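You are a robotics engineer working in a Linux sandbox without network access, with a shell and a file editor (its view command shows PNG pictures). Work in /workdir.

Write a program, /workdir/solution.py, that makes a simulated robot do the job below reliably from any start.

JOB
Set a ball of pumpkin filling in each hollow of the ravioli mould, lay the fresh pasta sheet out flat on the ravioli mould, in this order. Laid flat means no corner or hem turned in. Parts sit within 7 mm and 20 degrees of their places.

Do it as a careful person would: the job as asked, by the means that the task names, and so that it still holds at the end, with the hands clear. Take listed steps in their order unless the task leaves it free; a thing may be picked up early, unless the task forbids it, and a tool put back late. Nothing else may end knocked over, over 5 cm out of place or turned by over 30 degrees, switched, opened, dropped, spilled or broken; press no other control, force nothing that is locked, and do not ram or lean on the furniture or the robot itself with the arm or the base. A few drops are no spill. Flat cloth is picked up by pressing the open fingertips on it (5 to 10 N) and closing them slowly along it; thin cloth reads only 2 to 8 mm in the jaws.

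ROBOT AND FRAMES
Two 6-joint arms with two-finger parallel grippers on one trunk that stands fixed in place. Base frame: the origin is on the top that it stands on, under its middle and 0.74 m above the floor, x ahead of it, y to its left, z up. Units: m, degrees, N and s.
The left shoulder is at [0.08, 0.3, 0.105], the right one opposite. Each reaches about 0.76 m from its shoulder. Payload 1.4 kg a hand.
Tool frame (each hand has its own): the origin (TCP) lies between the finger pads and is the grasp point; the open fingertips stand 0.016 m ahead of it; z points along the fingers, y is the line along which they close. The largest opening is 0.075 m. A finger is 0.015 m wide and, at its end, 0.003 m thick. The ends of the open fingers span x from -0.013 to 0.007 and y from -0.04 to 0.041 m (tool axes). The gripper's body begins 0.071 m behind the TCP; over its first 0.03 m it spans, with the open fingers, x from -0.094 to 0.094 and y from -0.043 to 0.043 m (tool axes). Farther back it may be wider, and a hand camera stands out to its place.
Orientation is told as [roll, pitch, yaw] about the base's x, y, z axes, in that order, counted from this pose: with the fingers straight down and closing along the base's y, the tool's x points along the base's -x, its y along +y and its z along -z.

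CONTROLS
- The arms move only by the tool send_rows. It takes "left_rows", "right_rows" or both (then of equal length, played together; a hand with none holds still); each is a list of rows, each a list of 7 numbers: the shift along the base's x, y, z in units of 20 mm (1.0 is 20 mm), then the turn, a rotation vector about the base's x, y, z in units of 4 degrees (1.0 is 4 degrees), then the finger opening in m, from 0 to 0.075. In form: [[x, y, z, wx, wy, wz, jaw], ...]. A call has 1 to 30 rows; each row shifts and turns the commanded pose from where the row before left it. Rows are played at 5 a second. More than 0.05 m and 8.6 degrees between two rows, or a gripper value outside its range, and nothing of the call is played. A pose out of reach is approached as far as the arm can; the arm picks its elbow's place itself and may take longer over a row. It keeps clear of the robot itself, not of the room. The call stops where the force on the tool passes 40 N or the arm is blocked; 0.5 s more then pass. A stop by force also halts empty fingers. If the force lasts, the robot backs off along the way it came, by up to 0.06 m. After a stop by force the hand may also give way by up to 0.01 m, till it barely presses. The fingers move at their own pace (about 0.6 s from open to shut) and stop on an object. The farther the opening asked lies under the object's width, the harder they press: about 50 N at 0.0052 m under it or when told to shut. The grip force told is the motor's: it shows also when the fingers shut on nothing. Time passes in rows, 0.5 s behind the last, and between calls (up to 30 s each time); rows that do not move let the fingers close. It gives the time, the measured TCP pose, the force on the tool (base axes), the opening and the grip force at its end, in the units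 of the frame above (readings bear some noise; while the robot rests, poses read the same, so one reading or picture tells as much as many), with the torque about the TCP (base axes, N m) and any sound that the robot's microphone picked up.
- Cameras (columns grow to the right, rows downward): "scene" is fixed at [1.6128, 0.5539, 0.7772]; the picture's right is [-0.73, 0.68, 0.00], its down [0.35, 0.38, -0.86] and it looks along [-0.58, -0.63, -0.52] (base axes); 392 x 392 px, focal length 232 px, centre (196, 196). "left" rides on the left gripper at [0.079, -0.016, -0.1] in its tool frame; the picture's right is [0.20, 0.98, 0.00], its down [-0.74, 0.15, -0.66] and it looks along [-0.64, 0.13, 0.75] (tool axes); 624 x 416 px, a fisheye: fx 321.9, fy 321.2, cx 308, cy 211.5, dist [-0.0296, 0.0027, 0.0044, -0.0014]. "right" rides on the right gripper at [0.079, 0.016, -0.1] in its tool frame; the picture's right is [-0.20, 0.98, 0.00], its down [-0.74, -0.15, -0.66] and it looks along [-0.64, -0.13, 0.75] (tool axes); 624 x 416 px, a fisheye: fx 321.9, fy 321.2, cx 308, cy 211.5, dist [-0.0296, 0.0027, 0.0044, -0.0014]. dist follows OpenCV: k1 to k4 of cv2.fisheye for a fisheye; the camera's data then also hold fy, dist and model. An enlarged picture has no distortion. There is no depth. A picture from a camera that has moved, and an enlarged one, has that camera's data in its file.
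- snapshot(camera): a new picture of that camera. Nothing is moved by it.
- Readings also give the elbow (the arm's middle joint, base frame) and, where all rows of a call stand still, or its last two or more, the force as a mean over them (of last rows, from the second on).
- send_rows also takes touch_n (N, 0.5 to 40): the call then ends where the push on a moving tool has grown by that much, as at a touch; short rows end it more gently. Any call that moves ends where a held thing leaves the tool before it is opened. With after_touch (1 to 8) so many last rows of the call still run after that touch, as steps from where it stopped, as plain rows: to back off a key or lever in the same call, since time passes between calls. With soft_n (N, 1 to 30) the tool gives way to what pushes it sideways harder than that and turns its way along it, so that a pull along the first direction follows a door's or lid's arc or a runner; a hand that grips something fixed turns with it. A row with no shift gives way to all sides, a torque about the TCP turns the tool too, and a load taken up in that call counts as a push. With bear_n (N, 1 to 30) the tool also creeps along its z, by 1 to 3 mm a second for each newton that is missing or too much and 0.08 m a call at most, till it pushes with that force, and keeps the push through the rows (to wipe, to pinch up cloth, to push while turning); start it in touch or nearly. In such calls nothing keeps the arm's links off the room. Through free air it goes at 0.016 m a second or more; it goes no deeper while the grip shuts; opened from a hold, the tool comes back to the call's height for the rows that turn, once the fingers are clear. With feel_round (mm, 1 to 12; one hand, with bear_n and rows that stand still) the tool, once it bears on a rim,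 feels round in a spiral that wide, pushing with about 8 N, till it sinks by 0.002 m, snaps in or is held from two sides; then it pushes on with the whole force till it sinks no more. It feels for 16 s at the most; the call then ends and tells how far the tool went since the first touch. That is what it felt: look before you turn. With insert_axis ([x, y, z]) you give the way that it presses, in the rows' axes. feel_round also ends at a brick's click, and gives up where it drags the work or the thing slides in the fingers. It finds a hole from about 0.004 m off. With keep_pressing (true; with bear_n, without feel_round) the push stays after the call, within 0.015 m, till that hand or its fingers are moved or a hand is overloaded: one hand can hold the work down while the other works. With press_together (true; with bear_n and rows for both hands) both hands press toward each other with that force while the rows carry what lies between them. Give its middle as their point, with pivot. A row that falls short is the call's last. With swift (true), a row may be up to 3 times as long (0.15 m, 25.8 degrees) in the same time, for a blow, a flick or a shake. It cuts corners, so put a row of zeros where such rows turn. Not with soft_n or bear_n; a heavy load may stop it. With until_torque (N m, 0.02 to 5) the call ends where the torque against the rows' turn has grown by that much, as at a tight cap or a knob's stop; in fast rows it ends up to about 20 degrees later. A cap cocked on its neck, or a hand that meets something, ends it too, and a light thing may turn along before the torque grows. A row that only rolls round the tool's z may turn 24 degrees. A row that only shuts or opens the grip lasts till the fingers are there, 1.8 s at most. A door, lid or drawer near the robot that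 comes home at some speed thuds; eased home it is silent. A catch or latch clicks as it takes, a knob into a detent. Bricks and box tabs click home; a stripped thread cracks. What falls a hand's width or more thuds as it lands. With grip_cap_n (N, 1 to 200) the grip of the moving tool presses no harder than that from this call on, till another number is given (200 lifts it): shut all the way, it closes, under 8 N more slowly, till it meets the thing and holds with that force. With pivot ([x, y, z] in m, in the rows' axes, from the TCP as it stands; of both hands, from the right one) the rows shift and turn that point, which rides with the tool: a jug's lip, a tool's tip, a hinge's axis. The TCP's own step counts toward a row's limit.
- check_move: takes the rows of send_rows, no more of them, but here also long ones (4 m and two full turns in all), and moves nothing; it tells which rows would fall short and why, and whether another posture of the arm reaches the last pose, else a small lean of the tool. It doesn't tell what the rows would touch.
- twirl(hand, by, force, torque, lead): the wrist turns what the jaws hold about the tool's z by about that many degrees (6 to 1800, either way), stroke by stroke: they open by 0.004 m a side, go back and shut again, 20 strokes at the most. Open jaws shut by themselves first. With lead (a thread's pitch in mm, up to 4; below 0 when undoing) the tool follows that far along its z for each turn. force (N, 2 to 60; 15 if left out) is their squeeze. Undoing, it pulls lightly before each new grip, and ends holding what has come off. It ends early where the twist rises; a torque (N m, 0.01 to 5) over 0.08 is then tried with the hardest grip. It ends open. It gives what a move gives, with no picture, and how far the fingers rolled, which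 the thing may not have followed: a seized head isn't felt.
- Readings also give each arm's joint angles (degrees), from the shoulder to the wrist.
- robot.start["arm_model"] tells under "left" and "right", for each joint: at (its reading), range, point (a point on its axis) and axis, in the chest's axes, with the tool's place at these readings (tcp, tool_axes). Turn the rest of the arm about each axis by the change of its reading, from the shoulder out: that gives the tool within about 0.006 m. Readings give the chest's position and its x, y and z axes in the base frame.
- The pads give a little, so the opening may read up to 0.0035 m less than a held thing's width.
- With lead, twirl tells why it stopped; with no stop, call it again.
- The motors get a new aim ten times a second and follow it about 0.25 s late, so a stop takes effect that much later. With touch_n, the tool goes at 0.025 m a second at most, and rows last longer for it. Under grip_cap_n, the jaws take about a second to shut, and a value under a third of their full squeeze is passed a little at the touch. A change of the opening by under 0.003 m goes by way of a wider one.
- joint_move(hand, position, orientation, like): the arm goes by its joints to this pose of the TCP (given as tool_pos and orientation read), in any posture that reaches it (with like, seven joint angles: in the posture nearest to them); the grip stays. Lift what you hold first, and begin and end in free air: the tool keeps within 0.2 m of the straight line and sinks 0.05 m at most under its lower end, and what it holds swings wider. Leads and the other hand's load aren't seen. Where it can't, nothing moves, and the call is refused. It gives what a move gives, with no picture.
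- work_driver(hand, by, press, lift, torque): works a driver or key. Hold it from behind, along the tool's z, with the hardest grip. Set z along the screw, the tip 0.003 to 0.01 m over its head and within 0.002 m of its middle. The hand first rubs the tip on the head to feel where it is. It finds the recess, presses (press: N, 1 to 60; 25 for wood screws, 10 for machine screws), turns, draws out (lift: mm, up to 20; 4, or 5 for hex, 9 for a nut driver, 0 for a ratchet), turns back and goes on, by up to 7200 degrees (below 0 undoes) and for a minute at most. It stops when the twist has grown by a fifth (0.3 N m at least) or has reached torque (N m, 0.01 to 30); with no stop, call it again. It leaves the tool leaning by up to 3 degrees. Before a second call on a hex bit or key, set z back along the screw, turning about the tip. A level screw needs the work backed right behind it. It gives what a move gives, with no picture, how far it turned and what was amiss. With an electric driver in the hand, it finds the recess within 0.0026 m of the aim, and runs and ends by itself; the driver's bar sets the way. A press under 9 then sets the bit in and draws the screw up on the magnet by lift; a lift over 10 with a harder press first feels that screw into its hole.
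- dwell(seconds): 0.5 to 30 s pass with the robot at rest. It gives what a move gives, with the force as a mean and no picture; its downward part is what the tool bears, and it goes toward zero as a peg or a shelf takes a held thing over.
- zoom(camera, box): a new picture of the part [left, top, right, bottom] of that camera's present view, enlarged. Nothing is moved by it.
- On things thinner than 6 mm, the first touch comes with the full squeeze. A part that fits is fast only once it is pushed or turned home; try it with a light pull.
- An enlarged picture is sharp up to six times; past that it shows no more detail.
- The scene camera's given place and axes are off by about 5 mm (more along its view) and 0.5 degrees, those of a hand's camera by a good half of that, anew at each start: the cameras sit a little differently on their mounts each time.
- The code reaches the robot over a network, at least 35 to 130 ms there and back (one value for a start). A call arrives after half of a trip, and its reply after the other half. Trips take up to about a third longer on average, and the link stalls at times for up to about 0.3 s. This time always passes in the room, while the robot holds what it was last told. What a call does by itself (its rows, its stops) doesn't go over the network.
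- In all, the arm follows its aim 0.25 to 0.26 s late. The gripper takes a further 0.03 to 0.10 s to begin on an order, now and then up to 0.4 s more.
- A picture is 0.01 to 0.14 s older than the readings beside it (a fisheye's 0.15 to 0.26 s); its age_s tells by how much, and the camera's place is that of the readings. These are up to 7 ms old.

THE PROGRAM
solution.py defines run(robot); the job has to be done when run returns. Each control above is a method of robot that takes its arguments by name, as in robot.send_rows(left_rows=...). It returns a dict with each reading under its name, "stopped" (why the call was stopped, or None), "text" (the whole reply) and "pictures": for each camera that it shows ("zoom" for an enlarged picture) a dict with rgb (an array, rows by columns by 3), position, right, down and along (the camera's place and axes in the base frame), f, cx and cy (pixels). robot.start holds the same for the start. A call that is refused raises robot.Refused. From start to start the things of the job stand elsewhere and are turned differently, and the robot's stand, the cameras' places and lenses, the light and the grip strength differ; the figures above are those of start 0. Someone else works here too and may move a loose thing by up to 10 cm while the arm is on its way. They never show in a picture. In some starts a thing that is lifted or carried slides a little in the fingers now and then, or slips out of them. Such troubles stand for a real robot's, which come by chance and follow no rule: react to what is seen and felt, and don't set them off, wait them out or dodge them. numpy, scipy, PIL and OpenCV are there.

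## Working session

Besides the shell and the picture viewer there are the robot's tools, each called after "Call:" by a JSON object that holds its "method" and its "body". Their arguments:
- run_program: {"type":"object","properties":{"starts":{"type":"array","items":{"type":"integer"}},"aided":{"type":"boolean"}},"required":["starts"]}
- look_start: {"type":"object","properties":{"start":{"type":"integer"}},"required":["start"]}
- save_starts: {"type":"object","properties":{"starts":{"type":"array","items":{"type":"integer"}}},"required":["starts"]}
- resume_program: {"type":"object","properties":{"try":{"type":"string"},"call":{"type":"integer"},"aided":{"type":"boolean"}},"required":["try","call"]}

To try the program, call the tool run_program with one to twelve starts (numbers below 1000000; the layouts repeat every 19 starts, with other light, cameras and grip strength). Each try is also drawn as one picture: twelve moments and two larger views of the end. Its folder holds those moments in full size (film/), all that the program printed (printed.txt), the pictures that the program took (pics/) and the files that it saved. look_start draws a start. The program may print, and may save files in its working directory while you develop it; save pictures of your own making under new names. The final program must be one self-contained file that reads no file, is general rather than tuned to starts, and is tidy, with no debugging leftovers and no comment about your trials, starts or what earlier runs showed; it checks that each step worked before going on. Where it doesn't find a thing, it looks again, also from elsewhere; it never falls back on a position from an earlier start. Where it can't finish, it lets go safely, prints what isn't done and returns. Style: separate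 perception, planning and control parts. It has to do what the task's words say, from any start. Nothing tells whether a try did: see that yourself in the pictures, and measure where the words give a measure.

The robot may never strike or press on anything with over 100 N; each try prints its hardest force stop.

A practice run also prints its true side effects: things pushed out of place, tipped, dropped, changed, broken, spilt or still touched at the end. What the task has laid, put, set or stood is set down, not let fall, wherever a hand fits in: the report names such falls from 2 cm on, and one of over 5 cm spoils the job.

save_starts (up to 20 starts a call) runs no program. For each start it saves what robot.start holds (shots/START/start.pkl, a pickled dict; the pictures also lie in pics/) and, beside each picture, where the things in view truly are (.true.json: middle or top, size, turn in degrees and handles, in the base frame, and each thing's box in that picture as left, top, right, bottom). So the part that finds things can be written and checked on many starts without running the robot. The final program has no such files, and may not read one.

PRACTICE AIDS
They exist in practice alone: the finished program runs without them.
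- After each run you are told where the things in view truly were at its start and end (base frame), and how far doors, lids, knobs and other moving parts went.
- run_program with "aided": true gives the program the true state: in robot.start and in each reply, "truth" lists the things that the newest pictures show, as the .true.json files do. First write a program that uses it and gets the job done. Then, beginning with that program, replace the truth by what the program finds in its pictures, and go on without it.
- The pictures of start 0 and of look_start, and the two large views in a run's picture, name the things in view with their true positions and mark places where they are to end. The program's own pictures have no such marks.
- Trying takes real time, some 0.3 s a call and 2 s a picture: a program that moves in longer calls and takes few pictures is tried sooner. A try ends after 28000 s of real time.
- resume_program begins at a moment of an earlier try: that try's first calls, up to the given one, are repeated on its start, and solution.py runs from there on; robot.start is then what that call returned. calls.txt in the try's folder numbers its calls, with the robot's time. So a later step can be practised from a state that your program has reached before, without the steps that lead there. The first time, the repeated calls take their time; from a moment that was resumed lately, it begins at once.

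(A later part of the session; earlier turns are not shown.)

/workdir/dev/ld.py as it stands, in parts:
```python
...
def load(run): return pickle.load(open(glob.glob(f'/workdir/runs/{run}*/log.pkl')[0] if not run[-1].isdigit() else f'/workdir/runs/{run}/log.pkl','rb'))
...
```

```bash
cd /workdir; cat src/p_arm.py src/q_search.py src/r_fill.py src/z_run.py
```

```text
# ================================================================ CONTROL

class Unfinished(Exception):
    """The job cannot go on."""


class Arm:
    """One arm: its readings, its moves and its camera."""

    def __init__(self, robot, side):
        self.robot, self.side = robot, side
        self.kinematics = Kinematics(robot.start['arm_model'][side], np.array(robot.start['chest position']))
        self._note(robot.start)
        self.home = self.aim = self.tool
        self.jaw = min(self.opening, FULL_OPENING)
        self.mount_errors = []

    def _note(self, reply):
        self.tool = Pose(np.array(reply[self.side + '_tool_pos']), attitude(*reply[self.side + '_orientation']))
        self.opening = reply[self.side + '_gripper_width']
        self.force = np.array(reply[self.side + '_contact_force'])

    def play(self, poses, jaws=None, **options):
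        """Go through poses, one a row. False if the move was stopped or fell short."""
        jaws = [self.jaw] * len(poses) if jaws is None else jaws
        rows = [[*map(float, (b.p - a.p) / 0.02), *map(float, np.degrees(turn_of(b.R @ a.R.T)) / 4), float(jaw)]
                for a, b, jaw in zip([self.aim] + poses, poses, jaws)]
        self.jaw = float(jaws[-1])
        for first in range(0, len(rows), 30):
            reply = self.robot.send_rows(**{self.side + '_rows': rows[first:first + 30]}, **options)
            self._note(reply)
            if reply['stopped'] or 'out of reach' in reply['text']:
                self.aim = self.tool
                return False
        self.aim = poses[-1]
        return True

    def line(self, goal, step=0.02, rest=1, **options):
        return self.play(straight(self.aim, goal, step) + [goal] * rest, **options)

    def shift(self, offset, step=0.02, rest=1, **options):
        """Move by an offset from where the tool is read to be."""
        return self.line(Pose(self.aim.p + offset, self.aim.R), step, rest, **options)

    def settle(self, point, step=0.01, tolerance=0.0008):
        """Bring the read TCP to a point in free air, making up for what the soft joints leave."""
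        if not self.line(Pose(point, self.aim.R), step):
            return False
        for _ in range(3):
            left = point - self.tool.p
            if np.linalg.norm(left) < tolerance or np.linalg.norm(left) > 0.008:
                break
            if not self.shift(left, step):
                return False
        return True

    def rise(self, height, step=0.02):
        """Go straight up to a height, leaning the hand if it must."""
        if self.aim.p[2] > height - 0.003:
            return True
        path = straight(self.aim, Pose(at_height(self.aim.p, height), self.aim.R), step)
        path = [self.aim] + [self.kinematics.leaned(pose, 2) or pose for pose in path]
        return self.play([pose for a, b in zip(path, path[1:]) for pose in straight(a, b, 1.1 * step)])

    def travel(self, goal, clearance=0.085, step=0.035):
        """Go to a pose, keeping the TCP at least as high as clearance on the way."""
        if flat_distance(self.aim.p, goal.p) < 0.012:
            clearance = 0
        over = Pose(at_height(goal.p, max(goal.p[2], clearance)), goal.R)
        over = self.kinematics.leaned(over, 2) or over
        return (self.rise(clearance)
                and self.play(self.kinematics.arc(self.aim, over, step) + straight(over, goal, 0.02) + [goal]))

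    def set_jaws(self, opening, rows=3, **options):
        return self.play([self.aim] * rows, [opening] * rows, **options)

    def look(self):
        picture = self.robot.snapshot(camera=self.side)['pictures'][self.side]
        if self.opening > 0.045 and len(self.mount_errors) < 9:
            error = mount_error(picture, self.tool, self.opening)
            if error is not None:
                self.mount_errors += [error] * (3 if self.opening > 0.07 else 1)
        mount = np.median(self.mount_errors, 0) if self.mount_errors else np.zeros(3)
        return hand_view(picture, self.tool, self.opening, mount)


class Workplace:
    """The robot, and where it last saw the things."""

    SCENE_SPOTS = ((0.42, 0.18), (0.2, -0.12), (0.2, 0.45), (0.5, -0.35), (0.55, 0.55), (0.15, -0.55))

    def __init__(self, robot):
        self.robot = robot
        self.arms = [Arm(robot, side) for side in ('left', 'right')]
        self.scene = View(robot.start['pictures']['scene'])
        self.active = None
        self.mould = None

    def use(self, arm):
        """Hand the work to an arm; the other one goes out of its way."""
        if self.active not in (None, arm):
            self.active.travel(self.active.home, 0.12)
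        self.active = arm
        return arm

    def nearest_arm(self, *points):
        """The arm at work while it reaches the points with ease, else the one that reaches them best."""
        def strain(arm):
            return max(arm.kinematics.radius(point) for point in points) - 0.12 * (arm is self.active)
        return min(self.arms, key=strain)

    def scene_view(self, point, half):
        """An enlarged picture of the scene camera round a point, or None if that is out of its sight."""
        size = np.array(self.scene.rgb.shape[1::-1])
        pixel = self.scene.project(at_height(point, MOULD_TOP))
        depth = self.scene.camera.local(at_height(point, MOULD_TOP))[2]
        if depth < 0.1:
            return None
        radius = np.clip(half * self.scene.focal[0] / depth, 25, size.min() / 2)
        if np.any(np.abs(pixel - size / 2) > size / 2 + radius / 2):
            return None
        pixel = np.clip(pixel, radius, size - radius)
        box = [int(value) for value in np.r_[pixel - radius, pixel + radius]]
        return View(self.robot.zoom(camera='scene', box=box)['pictures']['zoom'])

    def hand_view(self, point, **where):
        """Take a hand's camera over a point; gives its view, or None if it cannot get there."""
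        arm = self.use(self.nearest_arm(point))
        pose = view_pose(arm.kinematics, point, **where)
        if pose is None:
            return None
        arm.jaw = FULL_OPENING if arm.jaw > 0.01 else arm.jaw
        arm.travel(pose)
        return arm.look()

    def searches(self, *hints):
        """Views of the table for a thing that is not in sight: from the scene camera, then from the hands."""
        for point in hints + tuple(np.array([x, y, 0]) for x, y in self.SCENE_SPOTS):
            yield self.scene_view(point, 0.3)
        for point in hints:
            yield self.hand_view(point, height=0.16, back=0.07)
        for arm in self.arms:
            inward = -np.sign(arm.kinematics.base[1])
            for radius, azimuth in ((0.36, 0), (0.36, 65), (0.2, 25), (0.25, -55)):
                self.use(arm)
                point = arm.kinematics.base + radius * direction(inward * azimuth)
                yield self.hand_view(point)
                for x, y in self.SCENE_SPOTS[:3]:
                    yield self.scene_view(np.array([x, y, 0]), 0.3)

    def search(self, finder, *hints):
        for view in self.searches(*hints):
            found = None if view is None else finder(view)
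            if found is not None:
                return found
        return None

    def track_mould(self, view):
        """The mould in a close view, if it is still where it was."""
        mould = find_mould(view, self.mould.p, 0.025, self.mould.yaw)
        if mould is not None:
            self.mould = mould
        return mould

    def survey_mould(self, others=()):
        """Find the mould and look at the whole of it with a hand's camera; gives that view."""
        def anywhere(view):
            return find_mould(view, np.array([0.35, 0.0, 0.0]), 0.6, tilt_spread=3.0 if view.fisheye is not None else 0.7)

        guess = self.mould
        for _ in range(4):
            guess = guess or self.search(anywhere, *([] if self.mould is None else [self.mould.p]))
            if guess is None:
                break
            self.use(self.nearest_arm(guess.p, *others))
            view = self.hand_view(guess.p)
            found = None if view is None else find_mould(view, guess.p, 0.15)
            if found is not None:
                if abs(wrap(found.yaw - guess.yaw)) > 90:
                    found = Pose(found.p, found.R @ about_z(180))
                self.mould = found
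                if flat_distance(found.p, guess.p) < 0.04:
                    return view
            guess = found
        raise Unfinished('the mould was not found')


def on_table(point):
    """Whether a point lies where the arms can work."""
    return -0.1 < point[0] < 0.8 and abs(point[1]) < 0.85


class Filling:
    """The first step: a ball into each hollow."""

    GRIP = np.array([-0.001, 0.0, 0.012])      # where a ball's middle is held, in tool axes
    OPENING = 0.05
    HOVER = 0.075

    def __init__(self, place):
        self.place = place
        self.filled = np.zeros(len(HOLLOWS), bool)
        self.loose = []
        self.hints = ()

    def run(self):
        self.find_loose()
        self.inspect()
        for _ in range(20):
            if self.filled.all() and self.inspect().all():
                return
            if not self.loose and not self.find_loose():
                if self.inspect().all():
                    return
                break
            self.move_one()
        raise Unfinished(f'{np.sum(~self.filled)} of the hollows have no ball')

    def hollows(self):
        return self.place.mould.world(HOLLOWS)

    def is_loose(self, point):
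        if self.place.mould is None:
            return on_table(point)
        return on_table(point) and all(flat_distance(point, hollow) > 0.02 for hollow in self.hollows())

    def loose_in(self, view):
        """The balls in a view that lie on the table, the platter or the mould, but in no hollow."""
        balls = [ball for ball in find_balls(view) if ball.sight[2] < -0.2]
        found = []
        for ball in balls:
            point = ball.on_level(BALL_HEIGHT)
            distance = np.linalg.norm(point - view.camera.p)
            if np.linalg.norm(ball.p - point) < 0.03 + 0.18 * distance and self.is_loose(point):
                found.append(ball)
        return found

    def find_loose(self):
        balls = self.place.search(lambda view: self.loose_in(view) or None, *self.hints)
        self.loose = [ball.on_level(BALL_HEIGHT) for ball in balls or []]
        return bool(self.loose)

    def inspect(self):
        """Look at the whole mould and note which hollows hold a ball."""
        view = self.place.survey_mould(self.loose)
        errors = seat_errors(view, self.place.mould)
        self.filled = np.where(np.isnan(errors), self.filled, errors < 0.007)
        return self.filled

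    def move_one(self):
        arm = self.place.use(self.place.nearest_arm(self.loose[0], *self.hollows()))
        reach = arm.kinematics.radius
        self.loose.sort(key=reach)
        guess = self.loose.pop(0)
        index = min(np.nonzero(~self.filled)[0], key=lambda i: reach(self.hollows()[i]))
        pitch = ball_pitch(arm.kinematics, guess, self.hollows()[index])
        if pitch is not None and self.take(arm, guess, pitch):
            self.put(arm, index, pitch)

    def take(self, arm, guess, pitch):
        """Close in on the ball nearest a guess, and grip it."""
        axes = attitude(0, pitch, arm.kinematics.camera_yaw(guess))
        arm.jaw = self.OPENING
        arm.travel(Pose(at_height(guess, self.HOVER), axes), self.HOVER)
        near = False
        for _ in range(6):
            balls = [ball.p for ball in self.loose_in(arm.look()) if ball.whole > 0.4]
            if not balls:
                break
            ball = min(balls, key=lambda point: flat_distance(point, guess))
            if not near:
                self.update_loose([point for point in balls if point is not ball], ball)
            grasp, guess = ball - axes @ self.GRIP, ball
            if near and flat_distance(grasp, arm.tool.p) < 0.007:
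                arm.settle(grasp)
                arm.set_jaws(0.0, grip_cap_n=7)
                if self.holds(arm):
                    return True
                arm.set_jaws(self.OPENING)
                break
            near = flat_distance(grasp, arm.tool.p) < 0.025
            if near:
                arm.line(Pose(at_height(grasp, max(arm.aim.p[2] - 0.02, grasp[2] + 0.014)), axes), rest=0)
                arm.line(Pose(grasp + 0.012 * UP, axes), 0.012)
            else:
                arm.travel(Pose(at_height(grasp, self.HOVER), axes), self.HOVER)
        self.hints = (guess,)
        return False

    def update_loose(self, seen, taken):
        unseen = [old for old in self.loose if all(flat_distance(old, new) > 0.035 for new in seen + [taken])]
        self.loose = seen + unseen

    @staticmethod
    def holds(arm):
        return 0.018 < arm.opening < 0.036

    def put(self, arm, index, pitch):
        """Carry the held ball over a hollow, centre it by sight and let it down."""
        target = self.hollows()[index]
        axes = attitude(0, pitch, arm.kinematics.camera_yaw(target))
        arm.travel(Pose(at_height(target - axes @ self.GRIP, self.HOVER - 0.008), axes), self.HOVER, 0.03)
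        for attempt in range(7):
            if not self.holds(arm):
                self.hints = (arm.tool.p,)
                self.loose = []
                return
            view = arm.look()
            mould = self.place.track_mould(view)
            if mould is None:
                self.inspect()
                index = min(np.nonzero(~self.filled)[0], key=lambda i: flat_distance(self.hollows()[i], target))
                arm.travel(Pose(at_height(self.hollows()[index] - axes @ self.GRIP, self.HOVER), axes), self.HOVER)
                continue
            held = self.held_ball(arm, view)
            level = levelling(mould)
            error = level @ (mould.world(HOLLOWS[index]) - held)
            tips = mould.local(arm.tool.world([[x, y, FINGER_REACH] for x in (-0.005, 0.005) for y in (-0.017, 0.017)]))
            error[2] = 0.0015 - tips[:, 2].min()
            sideways = np.hypot(*error[:2])
            debug('put', index, 'err', error * 1000, 'held', arm.tool.local(held) * 1000)
            if error[2] > -0.003 and (sideways < 0.0013 or attempt > 3 and sideways < 0.003):
                break
            if sideways > 0.004 and error[2] < -0.008:
                arm.shift(at_height(error, 0), rest=0)
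                arm.settle(arm.aim.p + (error[2] + 0.005) * UP)
            else:
                arm.settle(arm.tool.p + error)
        arm.set_jaws(arm.opening + 0.009)
        arm.rise(self.HOVER)
        self.filled[index] = True

    def held_ball(self, arm, view):
        expected = arm.tool.world(self.GRIP)
        balls = [ball.p for ball in find_balls(view) if np.linalg.norm(ball.p - expected) < 0.014]
        return min(balls, key=lambda point: np.linalg.norm(point - expected), default=expected)


def run(robot):
    place = Workplace(robot)
    try:
        Filling(place).run()
    except Unfinished as reason:
        print('Not done:', reason)
```

```bash
cd /workdir; cat dev/build.sh dev/tail.py dev/xl.py dev/x2.py dev/ld.py dev/mont.py
```

```text
#!/bin/bash
cd /workdir; cat src/*.py $1 dev/tail.py > solution.py; python3 -c "import ast;ast.parse(open('solution.py').read())"; date

# ---- development only
import pickle as _pk, traceback as _tb
np.set_printoptions(precision=1,suppress=True,linewidth=200)
_T=[0,0]
def debug(*a): print(f'[{_T[0]} {_T[1]:.0f}s]',*a)
class _Proxy:
    def __init__(s,robot):
        s.r=robot;s.Refused=robot.Refused;s.start=dict(robot.start);s.log=[];s.last=s.start;s.truth=None
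        if 'arm_model' not in s.start: s.start['arm_model']=_ARM
        if 'left_tool_pos' not in s.start:
            s.start.update(robot.dwell(seconds=0.5));s.last=s.start
        if 'scene' not in s.start.get('pictures',{}): s.start['pictures']=robot.snapshot(camera='scene')['pictures']
    def __getattr__(s,name):
        def call(**kw):
            r=getattr(s.r,name)(**kw);_T[0]+=1
            if 'time_s' in r:
                s.last=r;_T[1]=r['time_s']
                extra=[l for l in r['text'].split('\n') if not l.startswith(('left_','right_','time_s','chest','left joints','right joints'))]
                if extra: debug('!',[e[:150] for e in extra],r['left_tool_pos'])
            for k,p in r.get('pictures',{}).items():
                side=kw['camera'] if kw['camera']!='scene' else 'left'
                s.truth=r.get('truth')
                s.log.append(dict(tag=f"c{_T[0]} {_T[1]:.0f}s",cam=kw['camera'],pic=p,p=np.array(s.last[side+'_tool_pos']),R=attitude(*s.last[side+'_orientation']),w=s.last[side+'_gripper_width'],truth=r.get('truth')))
            return r
        return call
_run=globals().get('experiment') or run
def run(robot):
    p=_Proxy(robot)
    try: _run(p)
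    finally:
        _pk.dump(p.log,open('log.pkl','wb'))
_ARM={'left': {'at': [0.23, 24.85, 0.0, 72.66, 82.2, 89.78, 0.48], 'range': [[-148.0, 173.0], [-88.0, 118.0], [0.0, 0.0], [2.0, 175.0], [-88.0, 88.0], [2.0, 178.0], [-118.0, 118.0]], 'point': [[0.06, 0.3, -0.0409], [0.08, 0.2999, 0.0], [0.08, 0.2999, 0.0], [0.1909, 0.2994, 0.2396], [0.4417, 0.2984, 0.2671], [0.4815, 0.2983, 0.1933], [0.4422, 0.2983, 0.1578]], 'axis': [[0.0, 0.0, -1.0], [0.004, 1.0, 0.0], [0.0, 0.0, 0.0], [0.004, 1.0, 0.0], [0.004, 1.0, 0.0], [1.0, -0.004, 0.0051], [-0.005, 0.0038, 1.0]], 'slides': [False, False, False, False, False, False, False], 'tcp': [0.3989, 0.2976, 0.0265], 'tool_axes': [[-1.0, -0.0043, -0.005], [-0.0043, 1.0, -0.0038], [0.005, -0.0038, -1.0]]}, 'right': {'at': [0.26, 24.9, 0.0, 72.73, 81.94, 89.71, 0.53], 'range': [[-148.0, 173.0], [-88.0, 118.0], [0.0, 0.0], [2.0, 175.0], [-88.0, 88.0], [2.0, 178.0], [-118.0, 118.0]], 'point': [[0.06, -0.3, -0.0409], [0.08, -0.2999, 0.0], [0.08, -0.2999, 0.0], [0.1911, -0.2994, 0.2395], [0.4419, -0.2982, 0.2664], [0.482, -0.2981, 0.1927], [0.4427, -0.2981, 0.1571]], 'axis': [[0.0, 0.0, 1.0], [-0.0046, 1.0, 0.0], [0.0, 0.0, 0.0], [-0.0046, 1.0, 0.0], [-0.0046, 1.0, 0.0], [-1.0, -0.0046, -0.0074], [0.0074, 0.0051, -1.0]], 'slides': [False, False, False, False, False, False, False], 'tcp': [0.3997, -0.2972, 0.0258], 'tool_axes': [[-1.0, 0.0047, -0.0074], [0.0047, 1.0, 0.0051], [0.0074, 0.0051, -1.0]]}}

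def _th(T,n): return [t for t in T if t['name']==n]
def _report(robot,place,tag,point,mould=None,half=0.16):
    place.scene_view(point,half)
    for x in _th(robot.truth or [],'fresh pasta sheet'):
        C=np.array(x['own_corners'])
        if mould is not None: debug(tag,'sheet',mould.local(np.array(x['centre']))*1000,str((mould.local(C)*1000).round().astype(int).tolist()).replace(' ',''),x['lies_open'])
        else: debug(tag,'sheet',np.array(x['centre'])*1000,str((C*1000).round().astype(int).tolist()).replace(' ',''),x['lies_open'])
        return x
def _show(arm,tag):
    debug(tag,'p',arm.tool.p*1000,'lag',(arm.tool.p-arm.aim.p)*1000,'w',round(arm.opening*1000,1))
def _touch(arm,first=0.008,lag=0.005):
    for k in range(10):
        arm.shift(-(first if k==0 else 0.003)*UP,0.004)
        if arm.tool.p[2]-arm.aim.p[2]>lag: break
def _tips(K,point,R):
    P=Pose(point-R[:,2]*FINGER_REACH,R)
    return K.leaned(P) or P
def _path(arm,pts,step=0.008,rest=1):
    K=arm.kinematics;path=[arm.aim]
    for P in pts: path+=[K.leaned(q,2) or q for q in straight(path[-1],P,step,3)]
    return arm.play([q for a,b in zip(path,path[1:]) for q in straight(a,b,1.5*step,7)]+[path[-1]]*rest)
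def experiment(robot):
    place=Workplace(robot);arm=place.use(place.arms[0]);K=arm.kinematics
    T=robot.start['truth']
    C=np.array(_th(T,'fresh pasta sheet')[0]['own_corners']);bd=_th(T,'pasta board')[0];md=_th(T,'ravioli mould')[0]
    mould=Pose(at_height(md['centre'],MOULD_TOP),about_z(md['yaw']))
    mode={81:'reverse',50:'flip',57:'reverse',49:'drag70',60:'drag110',75:'hang'}[int(bd['yaw'])]
    debug(mode)
    long=mode in('reverse','flip')
    inset,opening=0.015,0.05
    for roll in (0,2.5,-2.5):
        if long: mid=(C[2]+C[3])/2;yaw=heading(C[2]-C[3]);n=direction(yaw-90)
        else: mid=(C[0]+C[3])/2;yaw=heading(C[0]-C[3]);n=direction(yaw+90)
        g=at_height(mid+inset*n,BLOCK_TOP+0.0014)
        pitch=K.least_lean([(at_height(g,0.06),yaw)]);R=turn(direction(yaw)*np.radians(roll))@attitude(0,pitch,yaw)
        tcp=g-R[:,2]*FINGER_REACH
        arm.jaw=opening
        arm.travel(Pose(tcp+0.015*UP,R));arm.settle(tcp+0.012*UP)
        _touch(arm);arm.look()
        arm.play([arm.aim]*9,list(np.linspace(opening,0,9)[1:])+[0]);_show(arm,'close')
        arm.line(Pose(at_height(arm.aim.p,0.06),R),0.008);_show(arm,'lift');arm.look()
        if arm.opening>0.002: break
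        arm.set_jaws(opening)
        C=np.array(_report(robot,place,'miss',g)['own_corners'])
    else: return
    at=lambda P,R: _tips(K,P,R)
    if long:
        R2=attitude(0,pitch,mould.yaw);n2=-mould.R[:,1];L=0.13-0.03
        M=lambda u,h: at(mould.p+n2*u+UP*h,R2)
        if mode=='reverse':
            _path(arm,[at(g+n*0.03+UP*0.04,R),at(g+n*0.07+UP*0.06,R)]);_report(robot,place,'page',g)
            _path(arm,[at(g+n*0.1+UP*0.09,R),at(g+n*0.08+UP*0.15,R)])
        else: _path(arm,[at(g+UP*0.15,R)])
        _report(robot,place,'up',at_height(g,0.1),half=0.22)
        s=1 if mode=='reverse' else -1
        over=M(s*(0.085),0.15)
        arm.play(K.arc(arm.aim,over,0.02,4)+[over]*3);_report(robot,place,'over',mould.p,mould,0.22)
        for way in ([(0.08,L+0.01),(0.06,L-0.01),(0.03,L*0.75)],[(-0.005,L*0.5)],[(-0.035,0.025)],[(-0.045,0.008)]):
            _path(arm,[M(s*u,h) for u,h in way]);_report(robot,place,'lay',mould.p,mould)
    else:
        R2=attitude(0,pitch,mould.yaw-90);n2=mould.R[:,0]
        M=lambda u,h: at(mould.p+n2*u+UP*h,R2)
        if mode=='hang':
            _path(arm,[at(g+UP*0.2-n*0.05,R)]);_report(robot,place,'up',at_height(g,0.1),half=0.22)
            ways=([(0.1,0.2)],[(0.08,0.15),(0.04,0.12)],[(-0.02,0.07)],[(-0.065,0.025)],[(-0.075,0.008)])
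        else:
            H=0.07 if mode=='drag70' else 0.11
            _path(arm,[at(g+UP*H,R)]);_report(robot,place,'up',at_height(g,0.1),half=0.22)
            ways=([(0.1,H)],[(0.03,H)],[(-0.04+(H-0.07)*0.7,H)],[(-0.065,0.03)],[(-0.075,0.008)])
        for way in ways:
            _path(arm,[M(u,h) for u,h in way]);_report(robot,place,'lay',mould.p,mould,0.2)
    arm.look()
    arm.play([arm.aim]*6,list(np.linspace(0,0.04,6)[1:])+[0.04])
    arm.rise(0.08,0.01);_report(robot,place,'open',mould.p,mould)
    arm.jaw=0.0
    R3=attitude(0,0,mould.yaw-90)
    for d in ([0.01,0,0],[0,0.01,0]):
        arm.travel(at(mould.world([0.031,0,0.015]),R3),0.06);_touch(arm,0.01,0.002);_show(arm,'press')
        arm.shift(mould.R@d,0.004);_show(arm,'dragged');arm.rise(0.07,0.01);_report(robot,place,'moved',mould.p,mould)
    arm.jaw=0.075
    place.hand_view(mould.p)
import sys,glob,pickle,time,json
sys.path.insert(0,'/workdir/dev')
exec(''.join(open(f).read() for f in sorted(glob.glob('/workdir/src/*.py'))))
from mont import mont
np.set_printoptions(precision=1,suppress=True,linewidth=200)
def truth_of(s):
    return json.load(open(f'/workdir/shots/{s%19}/pics/000_scene.true.json'))['things']
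def th(T,n): return [t for t in T if t['name']==n]
def draw(im,view,P,col=(0,0,255),r=1):
    for u,v in view.project(np.array(P).reshape(-1,3)):
        if abs(u)<5000 and abs(v)<5000: cv2.circle(im,(int(round(u)),int(round(v))),r,col,-1)
def draw_mould(im,view,m):
    sp=np.array([direction(a) for a in range(0,360,30)])
    draw(im,view,m.world((HOLLOWS[:,None]+HOLLOW_RADIUS*sp).reshape(-1,3)));draw(im,view,m.world(rectangle_outline(LINING,0.012)[0]))
def debug(*a): pass
def hv(e,mt=np.zeros(3)):
    if e['cam']=='scene': return View(e['pic'])
    t=Pose(e['p'],e['R']);return hand_view(e['pic'],t,e.get('true',t) if not isinstance(e.get('true'),np.ndarray) else Pose(e['p'],e['true']),e['w'],e.get('mount',mt))
def load(run): return pickle.load(open(glob.glob(f'/workdir/runs/{run}*/log.pkl')[0] if not run[-1].isdigit() else f'/workdir/runs/{run}/log.pkl','rb'))
def tpose(t,z): return Pose(at_height(t['centre'],z),about_z(t['yaw']))
import sys,pickle,numpy as np,cv2
def mont(ims,cols,out,w=None,labels=None):
    if w: ims=[cv2.resize(i,(int(w*i.shape[1]/i.shape[0]),w),interpolation=cv2.INTER_AREA if w<i.shape[0] else cv2.INTER_CUBIC) for i in ims]
    H=max(i.shape[0] for i in ims);W=max(i.shape[1] for i in ims)
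    rows=(len(ims)+cols-1)//cols
    M=np.zeros((H*rows,W*cols,3),np.uint8)
    for k,i in enumerate(ims):
        if i.ndim==2: i=np.dstack([i]*3)
        i=np.ascontiguousarray(i)
        if labels: cv2.putText(i,str(labels[k]),(3,14),0,0.5,(0,255,255),1)
        M[(k//cols)*H:(k//cols)*H+i.shape[0],(k%cols)*W:(k%cols)*W+i.shape[1]]=i
    cv2.imwrite(out,M[:,:,::-1])
if __name__=='__main__':
    L=pickle.load(open(sys.argv[1]+'/log.pkl','rb'))
    cols=int(sys.argv[2]);w=int(sys.argv[3])
    idx=list(range(len(L)))
    if len(sys.argv)>4: idx=eval(sys.argv[4])
    mont([L[i]['pic']['rgb'].copy() for i in idx],cols,'/workdir/pics/m.png',w,[f"{i} {L[i]['tag']}" for i in idx])
```

View /workdir/start0/pics/000_scene.png

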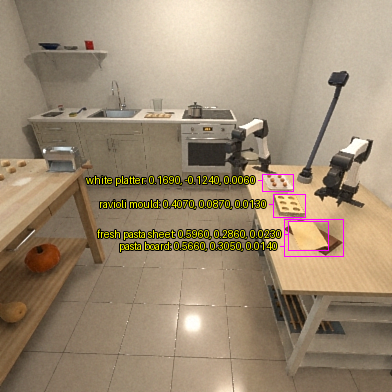

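```bash
cd /workdir; python3 -c "
import json
d=json.load(open('shots/0/pics/000_scene.true.json'))
for k,v in d.items():
    if k!='things': print(k,v)
for t in d['things']: print(json.dumps(t)[:900])
"; ls runs; cat runs/011_start4/printed.txt
```

```text
time_s 0.0
{"name": "ravioli mould", "centre": [0.407, 0.087, 0.013], "size": [0.2, 0.14, 0.026], "yaw": 40.0, "tilt": 0, "foot_top_z": [0.0, 0.026], "box": [273, 194, 305, 217]}
{"name": "fresh pasta sheet", "centre": [0.596, 0.286, 0.023], "corners": [[0.577, 0.172, 0.026], [0.704, 0.307, 0.001], [0.618, 0.396, 0.03], [0.488, 0.267, 0.026]], "top_z": 0.03, "own_corners": [[0.577, 0.172, 0.026], [0.704, 0.307, 0.001], [0.618, 0.396, 0.03], [0.488, 0.267, 0.026]], "lies_open": 0.99, "box": [288, 221, 328, 250]}
{"name": "ravioli mould", "top": [0.407, 0.087, 0.026], "size": [0.192, 0.132], "yaw": 40.0}
{"name": "pasta board", "centre": [0.566, 0.305, 0.014], "size": [0.23, 0.15, 0.028], "yaw": 81.0, "tilt": 0, "foot_top_z": [0.0, 0.028], "box": [284, 219, 343, 256]}
{"name": "white platter", "centre": [0.169, -0.124, 0.006], "size": [0.24, 0.17, 0.012], "yaw": 46.0, "tilt": 0, "foot_top_z": [0.0, 0.012], "box": [262, 174, 293, 191]}
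002_start1
003_start0
003_start9
004_start0
005_start0
006_start4
007_start5
008_start1
008_start12
008_start13
008_start14
008_start6
008_start8
009_start1
009_start13
010_start0
010_start10
010_start12
010_start15
010_start2
010_start8
011_start0
011_start10
011_start4
011_start5
011_start7
011_start8
012_start9
013_start0
[0 0s] drag70
[11 19s] close p [544.1 238.4  45.4] lag [5.9 4.8 6.6] w 2.9
[12 20s] lift p [539.9 236.5  61.1] lag [1.7 2.9 1.1] w 2.9
[15 23s] up sheet [575. 255.  55.] [[558,169,95],[671,253,1],[598,352,29],[489,250,93]] 0.73
[17 26s] lay sheet [140.   -4.7  30. ] [[66,-54,66],[211,-79,3],[224,50,-4],[77,53,70]] 0.73
[19 29s] lay sheet [73.6  0.4 26. ] [[-1,-55,64],[153,-63,-17],[144,66,-25],[4,52,71]] 0.74
[21 32s] lay sheet [ 1.6  1.2 29. ] [[-70,-54,63],[82,-62,1],[76,66,1],[-66,52,70]] 0.75
[23 34s] lay sheet [-7.6  1.8 11. ] [[-94,-53,26],[82,-62,1],[76,66,1],[-89,53,32]] 0.87
[25 35s] lay sheet [-10.6   0.8   4. ] [[-102,-53,2],[83,-62,1],[77,67,1],[-100,50,9]] 0.93
[29 39s] open sheet [-11.2   1.6   2. ] [[-106,-57,-3],[83,-62,1],[77,67,1],[-103,54,-2]] 0.96
[31 42s] press p [408.4 116.4  49.8] lag [-1.3  0.6  2.8] w 0.0
[32 44s] dragged p [414.  123.5  48.6] lag [-1.7 -0.2  1.6] w 0.0
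[34 45s] moved sheet [-11.2   1.6   2. ] [[-106,-57,-3],[83,-62,1],[77,67,1],[-103,54,-2]] 0.96
[36 47s] press p [408.7 116.6  49.6] lag [-1.   0.8  2.6] w 0.0
[37 49s] dragged p [400.7 122.5  47.9] lag [-1.   0.7  0.9] w 0.0
[39 50s] moved sheet [-11.2   1.6   2. ] [[-106,-57,-3],[83,-62,1],[77,67,1],[-103,54,-2]] 0.96
```

View /workdir/runs/011_start4/film.png

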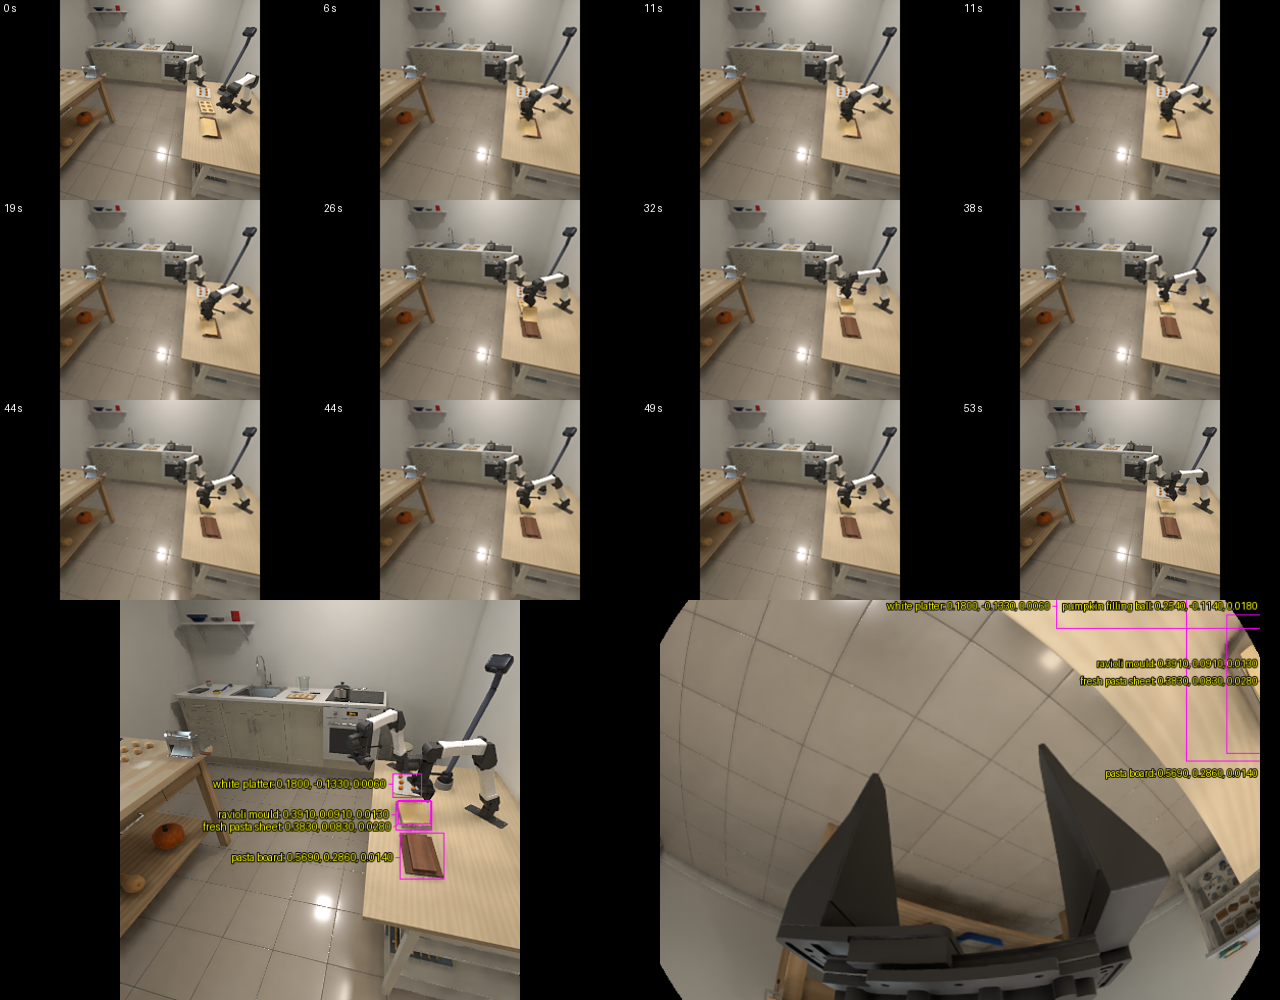

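```bash
cd /workdir; for r in runs/011_*; do echo $r; grep -E "close|lift p|open sheet|drag[0-9]" $r/printed.txt; done; cat runs/012_start9/printed.txt | head -40; cat dev/x3.py; python3 - <<'E'
import json,numpy as np
for s in range(19):
    T=json.load(open(f'shots/{s}/pics/000_scene.true.json'))['things']
    o=[]
    for n in ('ravioli mould','pasta board','white platter'):
        t=[t for t in T if t['name']==n and 'centre' in t]
        o.append((np.round(np.array(t[0]['centre'][:2])*1000).astype(int).tolist(),t[0]['yaw']) if t else None)
    t=[t for t in T if t['name']=='fresh pasta sheet']
    print(s,o,t[0]['centre'] if t else None)
E
```

```text
runs/011_start0
[8 12s] close p [564.6 317.6  46.6] lag [ 2.5 -1.1  5. ] w 2.9
[9 14s] lift p [562.4 317.7  57.9] lag [ 0.3 -1.  -2.1] w 2.9
[28 38s] open sheet [ 3.5 16.6  2. ] [[-96,-42,1],[94,-54,1],[96,76,0],[-79,86,-8]] 1.0
runs/011_start10
[9 11s] close p [565.8 314.   43.2] lag [ 3.9 -2.7  6.3] w 2.9
[10 13s] lift p [563.9 314.   60.9] lag [ 2.  -2.7  0.9] w 2.9
[27 35s] open sheet [ -5.7 -19.3   5. ] [[-105,37,1],[84,50,1],[76,-35,36],[-88,-72,35]] 0.88
runs/011_start4
[0 0s] drag70
[11 19s] close p [544.1 238.4  45.4] lag [5.9 4.8 6.6] w 2.9
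[12 20s] lift p [539.9 236.5  61.1] lag [1.7 2.9 1.1] w 2.9
[29 39s] open sheet [-11.2   1.6   2. ] [[-106,-57,-3],[83,-62,1],[77,67,1],[-103,54,-2]] 0.96
runs/011_start5
[9 18s] close p [550.6 233.9  42.8] lag [4.5 3.5 5.7] w 3.0
[10 19s] lift p [546.9 232.6  60.7] lag [0.8 2.2 0.7] w 3.0
[27 42s] open sheet [-32.   4.   4.] [[-104,-59,-3],[1,-67,1],[-28,60,1],[-112,57,-8]] 0.71
runs/011_start7
[0 0s] drag110
[11 20s] close p [546.9 236.6  45.5] lag [4.6 4.7 5.2] w 5.8
[12 21s] lift p [543.5 232.8  63.2] lag [1.2 0.9 3.2] w 3.1
[29 42s] open sheet [-15.4  -2.4   2. ] [[-113,-54,-7],[75,-74,1],[79,56,1],[-104,60,0]] 0.99
runs/011_start8
[10 15s] close p [566.  313.3  48.9] lag [ 4.7 -3.6  6.4] w 3.0
[11 16s] lift p [563.6 315.   61.3] lag [ 2.3 -1.9  1.3] w 3.0
[30 40s] open sheet [ 8.5 13.9  3. ] [[-90,-46,1],[68,-16,1],[101,73,0],[-73,82,-7]] 0.93
ok {'stopped': None, 'every row is in reach': '', 'pictures': {}} every row is in reach
near {'stopped': None, 'left hand would fall short': "row 1 (row 1: the arm would meet the robot's body; short by 0.044 m and 0.0 degrees; no clear posture reaches the last pose from here; it does with the tool turned by [0.0, 30.0, 0.0] degrees about the base axes)", 'pictures': {}} left hand would fall short: row 1 (row 1: the arm would meet the robot's body; short by 0.044 m and 0.0 degrees; no clear posture reaches the last pose from here; it does with the tool turned by [0.0, 30.0, 0.0] degrees about the base axes)
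z 0.045 pitch -10 ['BBBBBB.', '.......', 'BBB....']
z 0.045 pitch 0 ['BBBBB..', '.......', 'BB.....']
z 0.045 pitch 10 ['BBB....', '.......', 'B......']
z 0.045 pitch 20 ['B......', '.......', '.......']
z 0.11 pitch -10 ['BB.....', '.......', 'B......']
z 0.11 pitch 0 ['.......', '.......', 'B......']
z 0.11 pitch 10 ['.......', '.......', 'B......']
z 0.11 pitch 20 ['.......', '.......', 'B......']
-0.14 ['.-4', '.-4', '.-4', '.-6', '.-6', '.-8']
-0.18 ['B-10', 'B-10', 'B-12', 'B-12', '.-14', '.-14']
-0.22 ['B-18', 'B-18', 'B-20', 'B-20', '.-22', '.-22']
-0.26 ['B-28', 'B-28', 'B-28', 'B-28', 'A-30', '.-32']
0.06 ['.....', '.....']
0.02 ['.....', '.....']
-0.02 ['.....', '.....']
def _rows(start,poses,jaw=0.05):
    return [[*map(float,(b.p-a.p)/0.02),*map(float,np.degrees(turn_of(b.R@a.R.T))/4),jaw] for a,b in zip([start]+poses,poses)]
def experiment(robot):
    place=Workplace(robot);L,Rr=place.arms;K=L.kinematics
    def chk(arm,P,tag,full=False):
        if P is None or not K.reaches(P,1): return 'k'
        r=robot.r.check_move(**{arm.side+'_rows':_rows(arm.aim,[P])})
        if full: print(tag,r['text'])
        t=r['text']
        return 'B' if "robot's body" in t else 'A' if 'other arm' in t else 'S' if 'itself' in t else 'x' if 'short' in t and 'no row' not in t.lower() else '.'
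    park=Rr.kinematics.leaned(Pose(Rr.kinematics.base+0.27*direction(-70)+0.14*UP,attitude(0,0,-70)))
    Rr.travel(park)
    L.travel(Pose(np.array([0.2,-0.1,0.1]),attitude(0,-20,-70)))
    print('yaw -90..90')
    for x,y in ((0.1,-0.15),(0.11,-0.18),(0.15,-0.2),(0.14,-0.22),(0.11,-0.22),(0.16,-0.25),(0.05,-0.18),(0.0,-0.15)):
        print(x,y,[''.join(chk(L,K.leaned(Pose(np.array([x,y,z]),attitude(0,-e,K.azimuth(np.array([x,y,0])))@about_z(-a))),'') for a in range(-90,91,30)) for z,e in ((0.03,0),(0.03,35),(0.08,0))])
    chk(L,Pose(np.array([0.14,-0.22,0.03]),attitude(0,-20,-81)),'x',True)
    L.travel(Pose(np.array([0.17,-0.2,0.06]),attitude(0,-20,-77)))
    place.scene_view(np.array([0.12,-0.2,0]),0.3)
0 [([407, 87], 40.0), ([566, 305], 81.0), ([169, -124], 46.0)] [0.596, 0.286, 0.023]
1 [([206, 220], -95.0), ([187, -112], -109.0), ([136, 518], -95.0)] [0.131, -0.076, 0.016]
2 [([400, 122], 49.0), ([587, 313], 37.0), ([180, -131], 45.0)] [0.597, 0.287, 0.024]
3 [([387, 72], 50.0), ([615, 325], 30.0), ([180, -131], 45.0)] [0.597, 0.286, 0.024]
4 [([391, 91], 53.0), ([569, 286], 49.0), ([180, -133], 43.0)] [0.597, 0.287, 0.025]
5 [([404, 93], 61.0), ([595, 302], 75.0), ([177, -126], 42.0)] [0.598, 0.286, 0.026]
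6 [([396, 100], 42.0), ([615, 334], 76.0), ([183, -129], 52.0)] [0.598, 0.287, 0.024]
7 [([387, 77], 31.0), ([591, 290], 60.0), ([180, -128], 42.0)] [0.597, 0.287, 0.027]
8 [([403, 80], 42.0), ([553, 316], 57.0), ([179, -134], 44.0)] [0.596, 0.287, 0.019]
9 [([213, 207], -80.0), ([162, -72], -94.0), ([126, 518], -92.0)] [0.131, -0.075, 0.023]
10 [([400, 97], 43.0), ([567, 333], 50.0), ([192, -138], 49.0)] [0.597, 0.287, 0.019]
11 [([371, 86], 33.0), ([597, 330], 45.0), ([179, -124], 46.0)] [0.596, 0.288, 0.023]
12 [([380, 93], 32.0), ([578, 351], 18.0), ([177, -124], 49.0)] [0.597, 0.287, 0.016]
13 [([401, 94], 39.0), ([595, 254], 50.0), ([187, -143], 42.0)] [0.598, 0.286, 0.026]
14 [([192, 179], -86.0), ([187, -120], -88.0), ([130, 515], -90.0)] [0.131, -0.075, 0.018]
15 [([395, 79], 60.0), ([599, 339], 36.0), ([187, -141], 45.0)] [0.597, 0.287, 0.021]
16 [([411, 93], 28.0), ([607, 298], 29.0), ([175, -122], 51.0)] [0.597, 0.287, 0.027]
17 [([388, 69], 29.0), ([558, 304], 14.0), ([180, -138], 43.0)] [0.597, 0.287, 0.023]
18 [([409, 84], 26.0), ([619, 306], 68.0), ([186, -140], 39.0)] [0.598, 0.286, 0.026]
```

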